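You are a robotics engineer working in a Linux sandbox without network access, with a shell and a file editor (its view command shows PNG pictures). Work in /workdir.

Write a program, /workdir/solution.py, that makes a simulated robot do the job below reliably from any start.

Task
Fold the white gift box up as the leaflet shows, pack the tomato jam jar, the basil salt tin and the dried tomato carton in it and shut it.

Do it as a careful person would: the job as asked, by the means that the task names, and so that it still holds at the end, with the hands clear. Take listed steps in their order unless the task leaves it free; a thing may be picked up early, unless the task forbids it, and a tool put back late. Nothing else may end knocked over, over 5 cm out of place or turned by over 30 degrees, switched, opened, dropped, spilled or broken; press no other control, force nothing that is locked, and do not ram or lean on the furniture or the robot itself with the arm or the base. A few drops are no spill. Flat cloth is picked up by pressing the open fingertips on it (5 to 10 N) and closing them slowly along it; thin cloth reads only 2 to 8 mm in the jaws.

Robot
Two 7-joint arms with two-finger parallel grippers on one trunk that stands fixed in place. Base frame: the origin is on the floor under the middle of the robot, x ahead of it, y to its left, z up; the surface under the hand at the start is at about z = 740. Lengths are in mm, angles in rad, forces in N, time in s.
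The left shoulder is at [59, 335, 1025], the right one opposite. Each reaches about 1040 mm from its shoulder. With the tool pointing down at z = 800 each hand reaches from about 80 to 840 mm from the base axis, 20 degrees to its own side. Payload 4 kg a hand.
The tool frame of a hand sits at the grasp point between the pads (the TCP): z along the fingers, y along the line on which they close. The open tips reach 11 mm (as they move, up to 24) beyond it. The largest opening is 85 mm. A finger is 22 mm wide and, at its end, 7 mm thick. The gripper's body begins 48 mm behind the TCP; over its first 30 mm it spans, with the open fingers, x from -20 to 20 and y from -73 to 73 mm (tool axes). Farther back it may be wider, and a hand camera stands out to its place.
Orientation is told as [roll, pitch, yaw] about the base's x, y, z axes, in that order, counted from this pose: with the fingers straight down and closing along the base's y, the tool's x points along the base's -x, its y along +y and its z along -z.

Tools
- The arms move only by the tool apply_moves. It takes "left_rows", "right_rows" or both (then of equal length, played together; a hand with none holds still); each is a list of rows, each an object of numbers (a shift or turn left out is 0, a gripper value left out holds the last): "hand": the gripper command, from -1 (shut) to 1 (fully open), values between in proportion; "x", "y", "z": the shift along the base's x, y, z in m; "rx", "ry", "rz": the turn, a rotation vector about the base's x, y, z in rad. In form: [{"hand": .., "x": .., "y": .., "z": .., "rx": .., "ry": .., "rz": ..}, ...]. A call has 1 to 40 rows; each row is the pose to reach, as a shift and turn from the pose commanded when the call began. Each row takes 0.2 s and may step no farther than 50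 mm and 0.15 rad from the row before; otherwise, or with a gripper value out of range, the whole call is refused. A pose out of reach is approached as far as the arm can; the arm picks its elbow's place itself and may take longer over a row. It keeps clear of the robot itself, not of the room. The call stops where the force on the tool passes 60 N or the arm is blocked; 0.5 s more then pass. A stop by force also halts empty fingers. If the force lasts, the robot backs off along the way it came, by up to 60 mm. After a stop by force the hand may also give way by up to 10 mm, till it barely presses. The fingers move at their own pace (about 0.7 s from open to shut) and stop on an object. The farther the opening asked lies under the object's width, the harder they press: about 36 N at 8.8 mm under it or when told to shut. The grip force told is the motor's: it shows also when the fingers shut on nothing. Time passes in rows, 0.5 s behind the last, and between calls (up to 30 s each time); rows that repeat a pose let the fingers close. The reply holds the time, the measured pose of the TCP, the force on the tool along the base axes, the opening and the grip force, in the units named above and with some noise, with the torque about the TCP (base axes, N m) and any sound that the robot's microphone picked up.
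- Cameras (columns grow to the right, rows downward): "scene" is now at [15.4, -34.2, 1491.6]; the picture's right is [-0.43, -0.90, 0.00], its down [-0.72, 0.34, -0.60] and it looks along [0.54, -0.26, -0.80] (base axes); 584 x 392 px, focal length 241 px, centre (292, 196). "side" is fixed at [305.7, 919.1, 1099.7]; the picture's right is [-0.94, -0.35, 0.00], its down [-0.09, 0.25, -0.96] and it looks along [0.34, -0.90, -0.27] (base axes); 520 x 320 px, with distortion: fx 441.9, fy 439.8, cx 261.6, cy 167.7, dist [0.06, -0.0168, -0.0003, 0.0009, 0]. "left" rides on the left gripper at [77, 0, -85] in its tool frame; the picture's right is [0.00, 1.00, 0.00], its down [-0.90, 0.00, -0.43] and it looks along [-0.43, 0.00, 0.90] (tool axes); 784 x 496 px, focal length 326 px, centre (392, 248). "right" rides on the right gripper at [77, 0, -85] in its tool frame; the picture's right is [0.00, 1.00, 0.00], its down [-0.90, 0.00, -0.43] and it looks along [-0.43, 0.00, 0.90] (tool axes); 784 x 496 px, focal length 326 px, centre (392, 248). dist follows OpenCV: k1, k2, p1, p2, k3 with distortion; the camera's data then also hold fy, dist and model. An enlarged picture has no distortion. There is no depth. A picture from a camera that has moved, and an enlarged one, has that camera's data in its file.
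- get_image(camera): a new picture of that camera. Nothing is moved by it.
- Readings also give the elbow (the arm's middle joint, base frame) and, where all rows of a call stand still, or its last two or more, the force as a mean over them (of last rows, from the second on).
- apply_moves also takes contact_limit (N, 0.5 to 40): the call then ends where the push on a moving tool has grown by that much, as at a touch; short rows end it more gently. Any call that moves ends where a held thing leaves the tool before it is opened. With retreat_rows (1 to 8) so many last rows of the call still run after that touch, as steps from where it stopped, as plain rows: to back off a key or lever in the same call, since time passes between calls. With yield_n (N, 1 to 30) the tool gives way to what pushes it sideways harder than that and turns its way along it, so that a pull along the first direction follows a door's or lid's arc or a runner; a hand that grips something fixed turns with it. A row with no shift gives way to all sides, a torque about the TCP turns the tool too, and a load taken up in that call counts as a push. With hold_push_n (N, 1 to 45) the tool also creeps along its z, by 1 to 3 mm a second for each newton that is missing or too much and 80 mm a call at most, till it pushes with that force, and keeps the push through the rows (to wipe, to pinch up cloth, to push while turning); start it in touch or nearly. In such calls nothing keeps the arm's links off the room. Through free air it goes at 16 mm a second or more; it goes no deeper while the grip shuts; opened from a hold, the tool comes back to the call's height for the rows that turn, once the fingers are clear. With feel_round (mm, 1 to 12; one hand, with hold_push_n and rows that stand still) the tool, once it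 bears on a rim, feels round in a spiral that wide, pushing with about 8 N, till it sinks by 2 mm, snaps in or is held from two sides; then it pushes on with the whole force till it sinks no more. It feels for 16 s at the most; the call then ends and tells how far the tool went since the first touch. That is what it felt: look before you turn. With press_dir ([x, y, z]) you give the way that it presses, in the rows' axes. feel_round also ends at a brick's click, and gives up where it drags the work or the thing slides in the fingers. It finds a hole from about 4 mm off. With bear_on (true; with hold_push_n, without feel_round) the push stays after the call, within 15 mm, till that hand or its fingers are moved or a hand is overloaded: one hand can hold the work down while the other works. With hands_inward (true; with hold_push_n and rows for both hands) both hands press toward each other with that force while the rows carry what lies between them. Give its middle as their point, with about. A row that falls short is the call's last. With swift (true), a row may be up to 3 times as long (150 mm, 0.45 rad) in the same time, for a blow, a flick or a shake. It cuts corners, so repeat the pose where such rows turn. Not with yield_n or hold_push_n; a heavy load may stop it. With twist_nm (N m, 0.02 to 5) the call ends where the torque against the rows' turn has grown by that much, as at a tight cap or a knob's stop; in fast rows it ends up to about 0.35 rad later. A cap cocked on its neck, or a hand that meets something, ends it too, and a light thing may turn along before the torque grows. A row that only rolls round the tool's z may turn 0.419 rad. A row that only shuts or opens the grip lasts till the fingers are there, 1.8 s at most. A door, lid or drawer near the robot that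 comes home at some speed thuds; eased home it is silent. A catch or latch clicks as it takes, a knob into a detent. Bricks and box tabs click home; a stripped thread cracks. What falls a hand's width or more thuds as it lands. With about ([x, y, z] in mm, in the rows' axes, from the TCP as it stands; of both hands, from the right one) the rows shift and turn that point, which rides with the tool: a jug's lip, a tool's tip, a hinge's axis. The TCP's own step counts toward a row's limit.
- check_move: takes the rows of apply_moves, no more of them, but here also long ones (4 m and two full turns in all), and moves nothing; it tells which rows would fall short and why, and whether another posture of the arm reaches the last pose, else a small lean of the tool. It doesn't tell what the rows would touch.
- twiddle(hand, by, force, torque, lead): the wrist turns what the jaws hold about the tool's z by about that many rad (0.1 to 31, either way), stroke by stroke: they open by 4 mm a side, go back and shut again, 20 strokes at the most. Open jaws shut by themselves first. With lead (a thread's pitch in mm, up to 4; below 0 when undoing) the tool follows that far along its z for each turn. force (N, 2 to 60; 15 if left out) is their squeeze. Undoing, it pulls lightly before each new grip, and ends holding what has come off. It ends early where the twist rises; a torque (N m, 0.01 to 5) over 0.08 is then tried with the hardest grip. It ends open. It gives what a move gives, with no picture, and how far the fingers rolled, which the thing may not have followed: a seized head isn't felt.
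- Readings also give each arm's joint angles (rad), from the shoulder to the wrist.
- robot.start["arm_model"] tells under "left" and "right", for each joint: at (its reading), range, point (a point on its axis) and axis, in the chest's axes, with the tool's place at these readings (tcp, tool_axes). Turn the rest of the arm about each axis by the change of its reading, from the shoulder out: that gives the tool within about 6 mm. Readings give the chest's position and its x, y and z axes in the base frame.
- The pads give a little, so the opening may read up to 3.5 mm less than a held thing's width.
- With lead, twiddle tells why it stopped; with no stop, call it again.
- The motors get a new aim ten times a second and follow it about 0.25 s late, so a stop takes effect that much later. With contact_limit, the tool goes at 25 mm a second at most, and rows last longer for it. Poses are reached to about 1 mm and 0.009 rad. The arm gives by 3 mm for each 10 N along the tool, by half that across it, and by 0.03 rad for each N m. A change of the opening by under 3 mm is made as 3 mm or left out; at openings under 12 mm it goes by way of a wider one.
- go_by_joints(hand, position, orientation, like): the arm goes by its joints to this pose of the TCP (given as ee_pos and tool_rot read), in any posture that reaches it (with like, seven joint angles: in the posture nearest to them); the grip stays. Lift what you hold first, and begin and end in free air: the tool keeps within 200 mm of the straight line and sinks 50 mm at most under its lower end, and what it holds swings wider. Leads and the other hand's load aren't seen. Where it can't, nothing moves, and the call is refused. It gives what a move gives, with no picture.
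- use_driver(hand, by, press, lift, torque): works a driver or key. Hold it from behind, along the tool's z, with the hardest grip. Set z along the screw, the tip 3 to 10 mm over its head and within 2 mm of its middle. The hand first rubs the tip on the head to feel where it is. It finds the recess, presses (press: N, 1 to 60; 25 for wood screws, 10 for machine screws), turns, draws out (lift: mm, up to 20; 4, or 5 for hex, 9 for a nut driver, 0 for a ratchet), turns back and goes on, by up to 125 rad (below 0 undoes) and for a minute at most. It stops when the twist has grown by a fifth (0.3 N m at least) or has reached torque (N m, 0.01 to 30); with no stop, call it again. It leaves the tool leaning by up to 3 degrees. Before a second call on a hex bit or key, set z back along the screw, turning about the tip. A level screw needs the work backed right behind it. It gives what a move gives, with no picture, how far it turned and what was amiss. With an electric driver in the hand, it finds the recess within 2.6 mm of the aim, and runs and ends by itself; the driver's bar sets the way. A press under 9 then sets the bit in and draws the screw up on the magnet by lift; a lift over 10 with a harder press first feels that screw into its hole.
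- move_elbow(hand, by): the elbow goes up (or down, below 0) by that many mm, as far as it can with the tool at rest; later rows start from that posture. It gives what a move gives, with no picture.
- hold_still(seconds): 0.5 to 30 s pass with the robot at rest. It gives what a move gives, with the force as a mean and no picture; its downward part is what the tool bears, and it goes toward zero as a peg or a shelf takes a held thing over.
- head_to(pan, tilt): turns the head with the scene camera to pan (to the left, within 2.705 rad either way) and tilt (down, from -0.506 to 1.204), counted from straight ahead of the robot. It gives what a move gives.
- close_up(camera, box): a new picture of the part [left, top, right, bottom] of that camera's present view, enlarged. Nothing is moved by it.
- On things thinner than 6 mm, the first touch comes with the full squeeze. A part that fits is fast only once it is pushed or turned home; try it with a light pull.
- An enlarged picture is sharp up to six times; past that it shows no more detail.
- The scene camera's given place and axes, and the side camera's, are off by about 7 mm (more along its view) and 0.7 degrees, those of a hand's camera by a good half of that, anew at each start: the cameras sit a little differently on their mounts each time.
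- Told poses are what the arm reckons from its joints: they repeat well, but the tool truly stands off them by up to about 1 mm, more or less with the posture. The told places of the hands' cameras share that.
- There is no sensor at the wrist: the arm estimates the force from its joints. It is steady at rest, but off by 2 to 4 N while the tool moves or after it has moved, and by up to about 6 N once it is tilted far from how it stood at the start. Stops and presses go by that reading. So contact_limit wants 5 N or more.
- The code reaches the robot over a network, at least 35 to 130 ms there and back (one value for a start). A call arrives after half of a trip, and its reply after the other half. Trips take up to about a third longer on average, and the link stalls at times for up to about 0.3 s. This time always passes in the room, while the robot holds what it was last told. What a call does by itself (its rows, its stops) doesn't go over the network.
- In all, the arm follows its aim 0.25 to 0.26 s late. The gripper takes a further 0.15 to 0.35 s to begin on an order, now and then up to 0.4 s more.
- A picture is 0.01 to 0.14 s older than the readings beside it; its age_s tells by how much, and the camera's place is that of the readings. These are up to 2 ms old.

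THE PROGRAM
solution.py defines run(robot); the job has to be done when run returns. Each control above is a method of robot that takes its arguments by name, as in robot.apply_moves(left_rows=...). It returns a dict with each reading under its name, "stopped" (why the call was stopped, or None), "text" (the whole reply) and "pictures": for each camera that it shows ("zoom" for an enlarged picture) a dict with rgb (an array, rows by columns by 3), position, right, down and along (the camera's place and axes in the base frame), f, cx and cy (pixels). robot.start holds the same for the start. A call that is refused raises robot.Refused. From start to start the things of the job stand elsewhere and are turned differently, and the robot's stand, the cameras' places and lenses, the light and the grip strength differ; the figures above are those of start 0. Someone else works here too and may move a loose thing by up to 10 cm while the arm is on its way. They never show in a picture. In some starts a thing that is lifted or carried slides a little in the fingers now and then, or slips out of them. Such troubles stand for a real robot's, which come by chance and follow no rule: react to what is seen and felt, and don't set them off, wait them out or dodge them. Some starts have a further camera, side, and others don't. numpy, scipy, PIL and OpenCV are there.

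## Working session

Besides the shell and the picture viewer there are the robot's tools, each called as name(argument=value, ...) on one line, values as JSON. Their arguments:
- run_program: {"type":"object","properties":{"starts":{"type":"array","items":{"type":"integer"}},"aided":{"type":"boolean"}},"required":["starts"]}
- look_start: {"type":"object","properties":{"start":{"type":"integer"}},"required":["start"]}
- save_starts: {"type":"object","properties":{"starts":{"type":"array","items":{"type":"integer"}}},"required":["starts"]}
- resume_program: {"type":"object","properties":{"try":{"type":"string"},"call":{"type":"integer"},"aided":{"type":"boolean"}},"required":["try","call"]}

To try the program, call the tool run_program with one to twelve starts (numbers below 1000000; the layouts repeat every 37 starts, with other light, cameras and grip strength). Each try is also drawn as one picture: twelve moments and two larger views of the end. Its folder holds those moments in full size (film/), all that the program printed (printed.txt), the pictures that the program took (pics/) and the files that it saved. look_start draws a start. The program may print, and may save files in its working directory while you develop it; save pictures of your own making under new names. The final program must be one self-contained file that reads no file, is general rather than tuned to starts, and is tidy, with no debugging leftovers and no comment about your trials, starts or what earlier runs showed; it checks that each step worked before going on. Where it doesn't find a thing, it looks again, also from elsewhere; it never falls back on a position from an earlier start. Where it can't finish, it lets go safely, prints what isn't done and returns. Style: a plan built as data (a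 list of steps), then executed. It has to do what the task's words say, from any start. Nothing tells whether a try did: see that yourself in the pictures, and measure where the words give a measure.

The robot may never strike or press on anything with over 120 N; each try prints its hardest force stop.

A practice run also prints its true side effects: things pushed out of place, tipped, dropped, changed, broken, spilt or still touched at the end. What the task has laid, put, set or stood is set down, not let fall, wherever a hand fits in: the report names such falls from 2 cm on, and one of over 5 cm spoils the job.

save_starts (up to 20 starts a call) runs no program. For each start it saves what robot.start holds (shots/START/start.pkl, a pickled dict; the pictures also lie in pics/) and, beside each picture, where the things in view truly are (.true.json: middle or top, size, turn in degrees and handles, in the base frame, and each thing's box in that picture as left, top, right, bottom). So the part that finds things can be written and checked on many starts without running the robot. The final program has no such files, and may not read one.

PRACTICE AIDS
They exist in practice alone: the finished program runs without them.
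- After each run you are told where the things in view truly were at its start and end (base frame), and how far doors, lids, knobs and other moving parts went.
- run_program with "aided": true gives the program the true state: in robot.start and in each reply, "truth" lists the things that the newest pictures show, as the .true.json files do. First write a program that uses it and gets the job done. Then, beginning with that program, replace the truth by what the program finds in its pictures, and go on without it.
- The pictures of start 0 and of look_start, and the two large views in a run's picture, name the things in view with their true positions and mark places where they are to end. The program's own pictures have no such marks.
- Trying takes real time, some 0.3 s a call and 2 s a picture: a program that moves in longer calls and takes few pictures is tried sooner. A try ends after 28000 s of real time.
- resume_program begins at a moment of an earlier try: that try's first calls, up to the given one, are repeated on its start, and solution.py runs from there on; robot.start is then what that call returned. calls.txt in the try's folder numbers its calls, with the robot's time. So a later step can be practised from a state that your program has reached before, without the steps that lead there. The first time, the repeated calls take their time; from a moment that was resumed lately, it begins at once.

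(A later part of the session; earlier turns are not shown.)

resume_program(try="runs/068_start895", call=61, aided=true)

```text
start 895: the program ran to its end; ended at 147 s after 12 calls; force stops 0; side effects: none; picture: runs/071_start895/film.png
truly, at the start (base frame, mm): white gift box middle [619.0, 89.0, 741.0], turned -2.0 degrees; tomato jam jar middle [601.0, -136.0, 759.0], turned -37.0 degrees; white gift box inside top [620.0, 90.0, 743.0], turned -2.0 degrees; basil salt tin middle [678.0, -221.0, 753.0], turned 57.0 degrees; dried tomato carton middle [577.0, -221.0, 753.0], turned -161.0 degrees; white gift box left back ear middle [514.0, 198.0, 741.0], turned to 0.0 degrees (shut 90.0, open 0.0); white gift box left side middle [509.0, 93.0, 741.0], turned to 0.0 degrees (shut 90.0, open 0.0); white gift box back wall middle [624.0, 194.0, 741.0], turned to -0.0 degrees (shut 90.0, open 0.0); white gift box left lid wing middle [528.0, 302.0, 741.0], turned to 0.0 degrees (shut 90.0, open 0.0); white gift box lid middle [628.0, 295.0, 741.0], turned to 0.0 degrees (shut 90.0, open 0.0); white gift box left front ear middle [504.0, -14.0, 741.0], turned to -0.0 degrees (shut 90.0, open 0.0); white gift box inner wall middle [613.0, -71.0, 741.0], turned to 0.0 degrees (shut 90.0, open 0.0); white gift box right back ear middle [734.0, 189.0, 741.0], turned to 0.0 degrees (shut 90.0, open 0.0); white gift box front wall middle [615.0, -17.0, 741.0], turned to -0.0 degrees (shut 90.0, open 0.0); white gift box wall top middle [614.0, -44.0, 741.0], turned to -0.0 degrees (shut 90.0, open 0.0); white gift box lid flap middle [632.0, 391.0, 741.0], turned to 0.0 degrees (shut 90.0, open 0.0)
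truly, at the end (base frame, mm): white gift box middle [489.0, 179.0, 742.0], turned 88.0 degrees; tomato jam jar middle [601.0, -136.0, 759.0], turned -37.0 degrees; white gift box inside top [487.0, 179.0, 743.0], turned 88.0 degrees; basil salt tin middle [678.0, -221.0, 753.0], turned 57.0 degrees; dried tomato carton middle [577.0, -221.0, 753.0], turned -161.0 degrees; white gift box left side middle [486.0, 69.0, 748.0], turned to 14.8 degrees (shut 90.0, open 0.0); white gift box right side middle [491.0, 268.0, 765.0], turned to 82.2 degrees (shut 90.0, open 0.0); white gift box back wall middle [383.0, 182.0, 742.0], turned to -0.0 degrees (shut 90.0, open 0.0); white gift box front wall middle [595.0, 175.0, 742.0], turned to 0.1 degrees (shut 90.0, open 0.0); white gift box left back ear middle [381.0, 72.0, 748.0], turned to 0.1 degrees (shut 90.0, open 0.0); white gift box left front ear middle [593.0, 66.0, 748.0], turned to 0.1 degrees (shut 90.0, open 0.0); white gift box wall top middle [622.0, 175.0, 742.0], turned to 0.1 degrees (shut 90.0, open 0.0); white gift box right back ear middle [392.0, 287.0, 763.0], turned to -36.3 degrees (shut 90.0, open 0.0); white gift box right front ear middle [594.0, 282.0, 763.0], turned to -36.2 degrees (shut 90.0, open 0.0); white gift box inner wall middle [649.0, 174.0, 742.0], turned to -0.0 degrees (shut 90.0, open 0.0); white gift box lid middle [283.0, 184.0, 742.0], turned to -0.0 degrees (shut 90.0, open 0.0)
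truly, parts that move: white gift box left back ear turns from 90 (shut) to 0 (open) degrees: 0 at the start, 0 to 0.1 on the way, 0.1 at the end; white gift box left side turns from 90 (shut) to 0 (open) degrees: 0 at the start, 0 to 38.9 on the way, 14.8 at the end; white gift box back wall turns from 90 (shut) to 0 (open) degrees: -0 at the start, -0 to -0 on the way, -0 at the end; white gift box left lid wing turns from 90 (shut) to 0 (open) degrees: 0 at the start, 0 to 0.1 on the way, 0.1 at the end; white gift box lid turns from 90 (shut) to 0 (open) degrees: 0 at the start, 0 to 0 on the way, -0 at the end; white gift box left front ear turns from 90 (shut) to 0 (open) degrees: -0 at the start, -0 to 0.1 on the way, 0.1 at the end; white gift box inner wall turns from 90 (shut) to 0 (open) degrees: 0 at the start, 0 to 0 on the way, -0 at the end; white gift box right back ear turns from 90 (shut) to 0 (open) degrees: 0 at the start, -36.3 to 0 on the way, -36.3 at the end
lag [  2. -18.   4.] RS 38.9
Not done: fold up the right side
```

```bash
cd /workdir/src; ls -la; cat mk.sh; wc -l *.py; cat g_fold.py
```

```text
total 104
drwxr-xr-x 2 agent agent  4096 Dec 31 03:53 .
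drwxr-xr-x 9 agent agent  4096 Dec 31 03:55 ..
-rw-r--r-- 1 agent agent  1447 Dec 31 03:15 a_head.py
-rw-r--r-- 1 agent agent  6006 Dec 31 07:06 b_model.py
-rw-r--r-- 1 agent agent  9563 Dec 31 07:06 c_see.py
-rw-r--r-- 1 agent agent  4191 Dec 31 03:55 d_goods.py
-rw-r--r-- 1 agent agent  9105 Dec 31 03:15 e_arms.py
-rw-r--r-- 1 agent agent  3154 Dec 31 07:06 f_job.py
-rw-r--r-- 1 agent agent 18833 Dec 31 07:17 g_fold.py
-rw-r--r-- 1 agent agent  7711 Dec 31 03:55 h_pack.py
-rw-r--r-- 1 agent agent  3505 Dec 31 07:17 i_plan.py
-rwxr-xr-x 1 agent agent   821 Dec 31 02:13 mk.sh
-rw-r--r-- 1 agent agent   245 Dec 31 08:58 x_exp.py
-rw-r--r-- 1 agent agent  5644 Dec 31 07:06 z_dbg.py
#!/bin/bash
# mk.sh final | mk.sh dbg [python line to append] | mk.sh res RUN CALL [python line]
cd /workdir/src; cat [a-i]_*.py > ../solution.py
if [ "$1" != final ]; then cat z_dbg.py >> ../solution.py; fi
if [ "$1" = dbg ]; then echo "$2" >> ../solution.py; fi
if [ "$1" = res ]; then python3 - "$2" "$3" >> ../solution.py <<'P'
import pickle,sys,glob,base64
log=pickle.load(open((glob.glob(f'/workdir/runs/{sys.argv[1]}/log.pkl')+glob.glob(f'/workdir/runs/{sys.argv[1]}_*/log.pkl'))[0],'rb'))
e=[e for e in log if e[0]=='step' and e[1]==int(sys.argv[2])][0]
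print(f"import base64\nRESUME = pickle.loads(base64.b64decode({base64.b64encode(pickle.dumps((e[3],e[2])))!r}))\nDBG['n'] = {e[1]}")
P
echo "$4" >> ../solution.py; fi
python3 -m py_compile ../solution.py; python3 -m pyflakes ../solution.py 2>/dev/null | head
   55 a_head.py
  132 b_model.py
  179 c_see.py
   88 d_goods.py
  188 e_arms.py
   74 f_job.py
  382 g_fold.py
  171 h_pack.py
   92 i_plan.py
    3 x_exp.py
   94 z_dbg.py
 1458 total


# ---------------------------------------------------------------- steps: getting the blank into place

FRONT_WORK_X, LID_WORK_X = 485.0, 548.0
BACK_REST = 16.0


def survey(job):
    """Find the blank and the goods, and bring both arms into a posture in which the wrists turn freely."""
    arms = job.arms
    views = [job.view(camera) for camera in (*HANDS, "scene")]
    for hand, s in SIGN.items():
        arms.call("go_by_joints", hand=hand, position=[430, s * 250, 1000], orientation=[0, 0, math.pi],
                  like=[-0.1, 0.4, -0.5, 1.6, 0.2, 1.2, -0.3] if hand == "left" else [0.2, 0.4, 0, 1.6, 0, 1.2, 0])
        arms.aim_where_it_is([hand])
    arms.call("head_to", pan=-0.05, tilt=0.9)
    views.append(job.view("scene"))
    job.note_goods(views)
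    job.box = search_box(Box(580, 60, 50), views[:3], 200, 180)[0]
    job.box = fit_box(job.box, views[:3], {}, calibrate=True)
    job.look()
    job.found = True
    beside = [place[1] + good.length / 2 + (185 if place[0] < 680 else 120) for good, place in job.places.items()]
    job.lane = float(np.clip(max(beside, default=200), 170, 215))


def drag_cost(job, way):
    """How near the blank comes to the goods and to the things at the back and left, on a way through these places."""
    rim = np.concatenate([panel.corners + k * (np.roll(panel.corners, -1, 0) - panel.corners)
                          for panel in PANELS.values() for k in (0, 0.25, 0.5, 0.75)])
    places = [a + k * (b - a) for a, b in zip(way, way[1:]) for k in np.linspace(0, 1, 9)]
    rims = np.array([(rim @ turn("z", yaw).T)[:, :2] + (x, y) for x, y, yaw in places])
    room = [max(700, rims[0, :, 0].max()) - rims[..., 0].max(), max(530, rims[0, :, 1].max()) - rims[..., 1].max()]
    for good, place in job.places.items():
        gaps = np.linalg.norm(rims - place[:2], axis=-1).min(1) - good.length / 2
        room.append(gaps.min() - min(30, gaps[0]))
    return -np.minimum(room, 0).sum() + 0.02 * sum(np.linalg.norm((b - a) * (1, 1, 2)) for a, b in zip(way, way[1:]))


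def drag_blank(job):
    """Slide and turn the blank under two fingertips, one stretch of the way to the work place."""
    box = job.box
    here, goal = vec(box.x, box.y, 90 + wrap(box.yaw - 90)), vec(FRONT_WORK_X, job.lane, 90)
    ways = [[here, here + (goal - here) * (kx, ky, kt) + (0, dy, 0), goal]
            for kx in (0, 0.5, 1) for ky, dy in ((0.5, 0), (1, 0), (1, 50)) for kt in (0, 0.3, 0.6, 1)]
    way = min([[here, goal]] + ways, key=lambda way: drag_cost(job, way) + 0.5 * len(way))
    stretch = (way[1] - here) * job.drag_gain
    stretch *= min(1, 60 / max(abs(stretch[2]), 1))

    def fingers(w, *ks):
        spots = [Box(box.x + k * stretch[0], box.y + k * stretch[1], 90 + (k - 0.5) * stretch[2]) for k in ks]
        return {hand: [finger(spot, s * 105, 0, w, s * 245, s * 12) for spot in spots] for hand, s in SIGN.items()}

    job.travel(**{hand: poses[0] for hand, poses in fingers(14, 0).items()})
    job.arms.move(fingers(-1, 0), step=4)
    job.arms.move(fingers(-1, *np.linspace(0, 1, 9)), step=10, swing=0.06)
    job.arms.move(fingers(14, 1), step=8, wait=0)
    job.box = Box(*(here + stretch / job.drag_gain))
    job.look()


def blank_in_place(job):
    return abs(job.box.x - FRONT_WORK_X) < 18 and abs(job.box.y - job.lane - 5) < 18 and abs(wrap(job.box.yaw - 90)) < 5


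def calibrate(job):
    """Find how the hand cameras sit on their mounts, from pictures of the flat blank taken from three sides."""
    views = []
    for spin, v, lean_v in ((CAMERA_FRONT, 140, -10), (CAMERA_BACK, -60, 10)):
        job.travel(**{hand: finger(job.box, s * 160, v, 160, spin, s * 15, lean_v) for hand, s in SIGN.items()})
        views += [job.view(hand) for hand in HANDS]
    views += job.views_of_box()
    box = fit_box(job.box, views, {}, calibrate=True, rounds=ROUNDS[:1] + ROUNDS)
    job.calibrated = share(box, views, 3) > 0.6 and share(box, views[-2:]) > 0.6
    if job.calibrated:
        job.box = box
    else:
        job.look()


# ---------------------------------------------------------------- steps: folding

def holder(box, hand, u, v, w, lean):
    """A fingertip on the card, leaning to its own side to leave room for the other hand."""
    return finger(box, u, v, w, SIGN[hand] * CAMERA_OUT, SIGN[hand] * lean)


def way_down(box, hold, v):
    """The poses hold(v, w) down to just above the card. A raised lid is rocked onto the table that way, and let up gently."""
    return [hold(81.5 + (v - 81.5) * cos(a), 12 + (v - 81.5) * sin(a)) for a in np.linspace(box.folds["back wall"], 0, 4)]


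def lift_edge(job, hand, edge, crease, length, fold, force):
    """Press a fingertip against a panel's cut edge with about this force and carry it up round the crease.

    edge(a, w) is the pose with the fingertip a out from the box's middle and w high. The arm is the
    spring that keeps up the force. Returns how far out the crease was felt to lie.
    """
    arms = job.arms
    if fold > 35:
        arms.go(hand, edge(crease + length + 9, 14), edge(crease + 20, 24), step=6)
        return crease
    fold = fold if fold > 4 else 0
    out, light = edge(cos(fold), sin(fold)).at - edge(0, 0).at, 7 + length / 4.8
    level = length * sin(fold) if fold else -4

    def arc(angle, preload):
        return edge(felt + (length - preload) * cos(angle), 1 + (length - preload) * sin(angle) if angle else -0.5)

    felt = crease
    arms.go(hand, edge(crease + length + 9, level), step=6)
    idle = arms.force(hand)
    arms.go(hand, edge(crease + length * cos(fold) - 1, level), arc(fold, light).shifted(vec(0, 0, 0 if fold else -3.5)), step=5)
    stiffness = (arms.force(hand) - idle) @ out / max(arms.lag(hand) @ out, 1)
    aimed, firm = light, float(np.clip(force / max(stiffness, 1), light - 2, light + 5))
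    for angle in (0, 0, 6, 12, 18):
        felt += (arms.lag(hand) @ out - aimed) / cos(fold)
        if abs(felt - crease) > 14:
            raise Stuck("the fingertip isn't on the panel's edge")
        aimed = firm
        arms.go(hand, arc(fold + angle, firm), step=3, wait=0)
    arms.go(hand, *[arc(a, np.interp(a, (32, 56), (firm, min(firm, light)))) for a in np.arange(fold + 22, 59, 4)], step=3, wait=0)
    return felt


def bend_over(job, hand, edge, crease, length, low):
    """Push a raised panel right over, so that it springs back to stand upright."""
    def path(*points):
        return [edge(crease + a * length / 48, w * length / 48 if w > 0 else w, 0) for a, w in points]

    job.arms.go(hand, *path((8, 31), (-3, 34), (-19, 30), (-31, 18), (-35, low)), step=5, wait=2)
    job.arms.go(hand, *path((-31, 25), (-7, 38), (24, 38)), step=8)


def fold_up(job, hand, name, crease, length, v, hold_u, hold_lean, low):
    """Fold a side or a wing upright with the hand on its side, while the other holds the card down."""
    box, s, other = job.box, SIGN[hand], OTHER[hand]

    def edge(a, w, lean=-5):
        return finger(box, s * a, v, w, s * CAMERA_OUT, s * lean, edge=FACE)

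    hold = partial(holder, box, other, s * hold_u, lean=hold_lean)
    down = way_down(box, hold, v)
    job.travel(**{hand: edge(crease + length + 9 + box.folds["back wall"], 12), other: down[0]})
    job.arms.go(other, *down, step=8, wait=0)
    job.arms.press(other, hold(v, -3), 42, brace=4 * (edge(1, 0).at - edge(0, 0).at))
    crease = lift_edge(job, hand, edge, crease, length, box.folds[name], force=27)
    bend_over(job, hand, edge, crease, length, low)
    job.arms.go(other, *down[::-1], step=6, wait=0)


def fold_side(job, hand):
    fold_up(job, hand, f"{hand} side", 86.5, 48.1, 0, hold_u=0, hold_lean=25, low=2)


def fold_wing(job, hand):
    fold_up(job, hand, f"{hand} wing", 82, 39.5, 215, hold_u=8, hold_lean=20, low=-6)


def fold_ear(job, hand, end, over):
    """Sweep an ear of a raised side inward, past square; end is -1 at the front and 1 at the back."""
    box, s, other = job.box, SIGN[hand], OTHER[hand]

    def behind(angle, gap=0):
        off = 1.5 + gap + 11 * abs(cos(angle)) + 10 * abs(sin(angle))
        u, v = 86.5 - 38 * sin(angle) + off * cos(angle), 78.3 + 38 * cos(angle) + off * sin(angle)
        return finger(box, s * u, end * v, 20, s * CAMERA_OUT)

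    job.travel(**{hand: behind(0, gap=42), other: holder(box, other, 0, -end * 20, 12, 20)})
    job.arms.press(other, holder(box, other, 0, -end * 20, -3, 20), 16)
    job.arms.go(hand, *map(behind, np.linspace(0, over, 18)), step=8, wait=2)
    job.arms.go(hand, *map(behind, np.linspace(over, 60, 8)), step=12)


def front_finger(box, out, w, lean=0):
    return finger(box, 0, -out, w, CAMERA_FRONT, lean_v=lean, edge=FACE)


def inner_finger(box, v, w):
    return finger(box, 0, v, w, CAMERA_BACK, -8, 28, edge=FACE)


def curl_inner_wall(job):
    """Break the inner wall's crease while the front wall still lies flat."""
    arms = job.arms
    outer, inner = partial(front_finger, job.box), partial(inner_finger, job.box)
    job.travel(left=outer(195, 25, 4), right=inner(25, 25))
    arms.press("right", inner(25, 2), 28)
    arms.go("left", outer(190, -7, 4), step=5)
    arms.go("left", outer(168, -7, 4), step=4)
    arms.go("left", *[outer(133 + 32 * cos(a), 1 + 32 * sin(a), 4) for a in range(0, 61, 5)], outer(135, 33, 4), step=3, wait=0)
    arms.go("left", outer(152, 52, 4), outer(188, 60), step=10, wait=0)


def roll_front(job):
    """Raise the front wall, then roll the inner wall over the ears until its tabs click into the slots."""
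    arms = job.arms
    outer, inner = partial(front_finger, job.box), partial(inner_finger, job.box)
    risen, clicks = min(job.box.folds["front wall"], 78), arms.clicks

    def arc(angle, radius):
        return outer(81.5 + radius * cos(angle), 1.5 + radius * sin(angle), -0.4 * max(0, angle - 50))

    job.travel(left=outer(195, 12) if risen < 12 else arc(risen - 5, 120), right=inner(25, 25))
    arms.press("right", inner(25, 2), 28)
    if risen < 12:
        arms.go("left", outer(150, 13), outer(132, 15), outer(126, 18), step=5, wait=0)
    else:
        arms.go("left", arc(risen + 2, 95), arc(risen + 8, 68), arc(risen + 12, 47), step=5, wait=0)
    arms.go("left", *[arc(a, 47) for a in np.linspace(max(25, risen + 15), 95, 15)], step=5, wait=0)
    arms.go("left", outer(73, 45, -22), step=4)
    if arms.lag("left")[2] < 6:
        raise Stuck("the fingertip isn't on top of the front wall")
    arms.go("right", inner(25, 30), inner(0, 100), inner(-52, 98), inner(-50, 72), step=12)
    for a in range(0, 81, 20):
        arms.go("right", inner(-77 + 30 * cos(a), 52 - 30 * sin(a)), step=4, wait=0)
        if arms.lag("right")[2] > 20 or arms.lag("left")[2] < 4:
            raise Stuck("the inner wall doesn't roll in")
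    arms.go("right", inner(-76, 20), step=3)
    arms.go("right", inner(-81, 20), step=3)
    arms.go("right", inner(-86, 20), step=3)
    arms.go("left", outer(68, 36, -22), step=4)
    for w in (31, 26, 22):
        arms.go("left", finger(job.box, 0, -66, w, CAMERA_FRONT, 8, -5, edge=FACE), step=4, swing=0.06, wait=2)
        if arms.clicks >= clicks + 2:
            job.locked, job.box = True, job.box.folded(LOCKED)
        if job.locked or arms.push("left") > 46:
            break
    arms.go("right", inner(-40, 25), inner(-10, 90), step=12)
    arms.go("left", outer(70, 55, -8), outer(85, 110, -22), step=10)


def find_table_edge(job):
    """Feel, beside the lid, how near to the robot the table still bears a fingertip."""
    for x in range(225, 400, 25):
        spot = Box(x, job.box.y - 175, 90)
        if x == 225:
            job.travel(right=finger(spot, 0, 0, 12, -CAMERA_OUT, -10))
        job.arms.go("right", finger(spot, 0, 0, 12, -CAMERA_OUT, -10), finger(spot, 0, 0, -6, -CAMERA_OUT, -10), step=6, wait=2)
        borne = job.arms.lag("right")[2] > 3
        job.arms.go("right", finger(spot, 0, 0, 12, -CAMERA_OUT, -10), step=9, wait=0)
        if borne:
            job.table_edge = x
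            return


def flap_work_x(job):
    return job.table_edge + 345


def shift_tray(job, to_x):
    """Take the tray by its front wall and move it along the table."""
    arms, box, goal = job.arms, job.box, Box(to_x(job), job.lane, 90)

    def wall(place, w, opening):
        return finger(place, 0, -78.1, w, CAMERA_OUT, 10, opening=opening)

    job.travel(left=wall(box, 70, 36), right=finger(box, -220, 60, 150, -CAMERA_OUT, -15))
    arms.go("left", wall(box, 24, 36), wall(box, 24, 0), step=12, wait=4)
    if not 6 < arms.pose("left").opening < 15:
        raise Stuck("the front wall isn't between the fingers")
    arms.go("left", wall(box, 26, 0), wall(goal, 26, 0), wall(goal, 24, 0), step=12, swing=0.05)
    job.box = replace(goal, folds=box.folds)
    arms.go("left", wall(goal, 24, 30), wait=3)
    arms.go("left", wall(goal, 80, 30), step=20, wait=0)


def tray_at(job, to_x):
    return abs(job.box.x - to_x(job)) < 12 and abs(job.box.y - job.lane) < 20 and abs(wrap(job.box.yaw - 90)) < 5


def fold_back(job):
    """Fold the back wall square to the base: the left hand pins it on the table while the right swings the tray up.

    The fold can't stay so until the lid is shut. It is eased back far enough for the box to rest on its base.
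    """
    arms, box = job.arms, job.box
    rest = box.folds["back wall"]

    def side(swung, opening, back=0):
        radius, lean = np.interp(swung, (30, 50), (112, 108)), np.interp(swung, (30, 60, 90), (15, 45, 50))
        v, w = 81.5 - radius * cos(swung) + 30 * sin(swung), 1.5 + radius * sin(swung) + 30 * cos(swung)
        return finger(box, -86.5, v, w, CAMERA_BACK, 0, lean, opening, depth=14 + back)

    def pin(v, w):
        return finger(box, -8, v, w, CAMERA_OUT, 20, np.interp(v, (112, 205), (15, 0)))

    job.travel(left=pin(112, 12 + rest / 2), right=side(rest, 30, 45))
    arms.press("left", pin(112, -3), 32)
    arms.go("right", side(rest, 30), side(rest, 0), step=12, wait=4)
    if arms.pose("right").opening < 1.5:
        raise Stuck("the side isn't between the fingers")
    arms.go("right", *[side(a, 0) for a in np.linspace(rest, 32, 6)], step=6)
    arms.go("left", pin(114, 14), pin(205, 14), pin(205, -3), step=12)
    arms.go("right", *[side(a, 0) for a in range(42, 93, 10)], step=7, wait=2)
    arms.go("right", *[side(a, 0) for a in np.linspace(80, BACK_REST, 7)], step=8)
    job.box = box.folded({"back wall": BACK_REST})
    arms.go("right", side(BACK_REST, 24), wait=3)
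    arms.go("right", side(BACK_REST, 24, 55), step=20, wait=0)
    arms.go("left", *way_down(job.box, pin, 205)[::-1], step=6)


def fold_flap(job, over=105):
    """Crease the lid's flap only part way: what spring is left in it holds the shut lid."""
    arms, box = job.arms, job.box

    def edge(a, w, lean=-5):
        return finger(box, 0, a, w, CAMERA_BACK, -12, lean, edge=FACE)

    def hold(v, w):
        return finger(box, 0, v, w, CAMERA_FRONT, 12, -20)

    def arc(angle):
        return edge(crease + 30 * cos(angle), 1.5 + 30 * sin(angle), 0)

    down = way_down(box, hold, 185)
    job.travel(left=down[0], right=edge(340, 12))
    arms.go("left", *down, step=8, wait=0)
    arms.press("left", hold(185, -3), 42, brace=3 * (edge(1, 0).at - edge(0, 0).at))
    crease = lift_edge(job, "right", edge, 282.6, 39, box.folds["flap"], force=22)
    arms.go("right", *map(arc, np.linspace(75, over, 6)), step=5, wait=2)
    _, v, w = (arms.pose("right").at - edge(crease, 1.5, 0).at) @ turn("z", box.yaw)
    arms.go("right", arc(2 * over - math.degrees(math.atan2(w, v))))
    arms.go("right", arc(over), arc(90), edge(crease + 32, 32, 0), step=8)
    arms.go("left", *down[::-1], step=6, wait=0)


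def under_lid(box, wall, lid, out, lean, back=0):
    """The right fingers against the lid's outer face, out from its crease, with the back wall and lid at these folds."""
    slope = wall + lid
    v, w = 81.5 + 48 * cos(wall) + out * cos(slope) + 1.5 * sin(slope), 1.5 + 48 * sin(wall) + out * sin(slope) - 1.5 * cos(slope)
    return finger(box, 0, v, w, CAMERA_BACK, -15, lean, edge=FACE, depth=TIP - back)


def shovel_up(box, start, lid=0):
    """The way on which the right fingers slide under the lid's end and push the back wall upright."""
    if lid > 15:
        return [under_lid(box, wall, lid, 120, 35) for wall in np.linspace(start, 90, 5)]
    return ([under_lid(box, start, 0, 160, 15 + max(0, start - 10) / 2, 14)]
            + [under_lid(box, wall, 4, 154, 10 + wall / 2, 14) for wall in (14, 20, 30, 40, 50) if wall > start + 3]
            + [under_lid(box, wall, 7, out, 35) for wall, out in ((55, 136), (65, 130), (75, 125), (85, 125), (90, 125))])


def on_lid(box, lid, out, sink, lean):
    """The right fingers on the lid, out from its crease and sunk into it, with the back wall upright."""
    v, w = 81.5 - out * sin(lid) + (1.5 - sink) * cos(lid), 49.4 + out * cos(lid) + (1.5 - sink) * sin(lid)
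    return finger(box, 0, v, w, CAMERA_BACK, -12, lean, edge=FACE if lean <= 90 - lid else -FACE, depth=TIP + 1.4)


def swing_lid(job):
    """The right hand swings the lid over; the left holds the tray and tucks the flap in behind the front wall."""
    arms, box = job.arms, job.box
    wall, lid, over = box.folds["back wall"], box.folds["lid"], partial(on_lid, box)

    def at_wall(v, w, lean):
        return finger(box, 0, v, w, CAMERA_FRONT, 12, -lean, edge=FACE)

    behind = under_lid(box, wall - 12, lid, 130, 35) if lid > 15 else under_lid(box, wall - 8, 0, 195, 25, 14)
    job.travel(left=at_wall(-70, 68, 24), right=behind)
    arms.go("left", at_wall(-70, 57, 24), at_wall(-66, 45, 24), step=6)
    job.box = box.folded({"back wall": 50, "lid": 35})
    arms.go("right", *shovel_up(box, wall - 6, lid), step=12)
    arms.go("right", over(max(25, lid), 115, 1, 35), over(max(40, lid), 90, 1, 30), over(50, 60, 2, 25), over(54, 40, 2, 20), step=10)
    arms.go("left", at_wall(-72, 63, 24), at_wall(-115, 80, 8), step=12)
    arms.go("right", over(66, 40, 2, 15), step=4)
    arms.go("left", at_wall(-94, 79, 8), at_wall(-87, 68, 8), at_wall(-78, 60, 8), at_wall(-69, 56, 8), step=4, wait=2)
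    arms.go("left", at_wall(-68, 42, 8), step=5)
    arms.go("right", over(66, 40, 0, 15), over(67, 110, 0, 20), step=12)
    arms.go("right", over(76, 92, 2, 16), over(81, 92, 2, 16), step=5, wait=2)
    arms.go("left", at_wall(-70, 55, 8), at_wall(-105, 62, 8), step=6)


def shut_lid(job):
    """Swing the lid over, unless it already lies in the tray's mouth, and press it home."""
    over = partial(on_lid, job.box)
    if job.box.folds["back wall"] + job.box.folds["lid"] < 160:
        swing_lid(job)
    else:
        job.travel(left=finger(job.box, 250, 20, 170, CAMERA_OUT, 15), right=over(70, 100, -15, 10))
    job.arms.go("right", over(90, 100, 2.5, 10), step=4, wait=2)
    job.arms.go("right", over(90, 100, -10, 10), over(90, -100, -190, 10), step=15)
```

```bash
cd /workdir/src; cat i_plan.py
```

```text
# ---------------------------------------------------------------- the plan

class Step(NamedTuple):
    """act is tried until done holds. After each try the box is looked at, unless expected (the folds it should leave) is None."""
    name: str
    act: Callable
    done: Callable
    expected: dict = None
    tries: int = 4


def folds_within(ranges):
    return lambda job: all(low <= job.box.folds[name] <= high for name, (low, high) in ranges.items())


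def rolled(job):
    return job.box.folds["wall top"] + job.box.folds["inner wall"]


def side_step(hand):
    return Step(f"fold up the {hand} side", partial(fold_side, hand=hand), folds_within({f"{hand} side": (68, 105)}),
                {f"{hand} side": 81, f"{hand} front ear": -30, f"{hand} back ear": -30})


def ear_step(hand, end, over):
    name = f"{hand} {'front' if end < 0 else 'back'} ear"
    return Step(f"fold in the {name}", partial(fold_ear, hand=hand, end=end, over=over), folds_within({name: (72, 110)}), {name: 90})


def wing_step(hand):
    name = f"{hand} wing"
    return Step(f"crease the {name}", partial(fold_wing, hand=hand), folds_within({name: (84, 110)}), {name: 92})


def shift_step(name, to_x):
    return Step(name, partial(shift_tray, to_x=to_x), partial(tray_at, to_x=to_x), {})


def lid_is_shut(job):
    return job.box.folds["back wall"] > 82 and job.box.folds["back wall"] + job.box.folds["lid"] > 177


PLAN = [
    Step("find the blank", survey, lambda job: job.found),
    Step("slide the blank to the work place", drag_blank, blank_in_place, tries=9),
    Step("check the hand cameras", calibrate, lambda job: job.calibrated),
    *[side_step(hand) for hand in HANDS],
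    *[ear_step(hand, -1, 172) for hand in HANDS],
    Step("crease the inner wall", curl_inner_wall, lambda job: rolled(job) > 15, {"inner wall": 32}),
    Step("roll the front wall in", roll_front, lambda job: job.locked, {"front wall": 45}),
    *[ear_step(hand, 1, 175) for hand in HANDS],
    Step("find the table's edge", find_table_edge, lambda job: job.table_edge is not None),
    shift_step("bring the lid onto the table", flap_work_x),
    Step("fold the back wall", fold_back, folds_within({"back wall": (11, 95)}), {"back wall": BACK_REST, "lid": 0}),
    *[wing_step(hand) for hand in HANDS],
    Step("crease the flap", fold_flap, folds_within({"flap": (40, 100)}), {"flap": 50}),
    shift_step("bring the tray near", lambda job: LID_WORK_X),
    *[Step(f"pack the {good.name}", partial(pack, good=good), lambda job, good=good: good in job.packed, {}, 6) for good in GOODS],
    Step("shut the lid", shut_lid, lid_is_shut, {"back wall": 88, "lid": 92, "flap": 88}),
]


def carry_out(job, step):
    for _ in range(step.tries):
        if step.done(job):
            break
        expected = step.expected
        try:
            step.act(job)
        except Stuck as trouble:
            print(f"{step.name}: {trouble}")
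            job.arms.back_off()
            expected = expected or ({} if job.found else None)
        if expected is not None:
            job.look(expected)
    return step.done(job)


def run(robot):
    job = Job(robot)
    for index, step in enumerate(PLAN):
        try:
            done = carry_out(job, step)
        except Stuck as trouble:
            print(f"{step.name}: {trouble}")
            done = False
        if not done:
            print("Not done:", "; ".join(left.name for left in PLAN[index:]))
            return
    print("The box is folded, packed and shut.")
```

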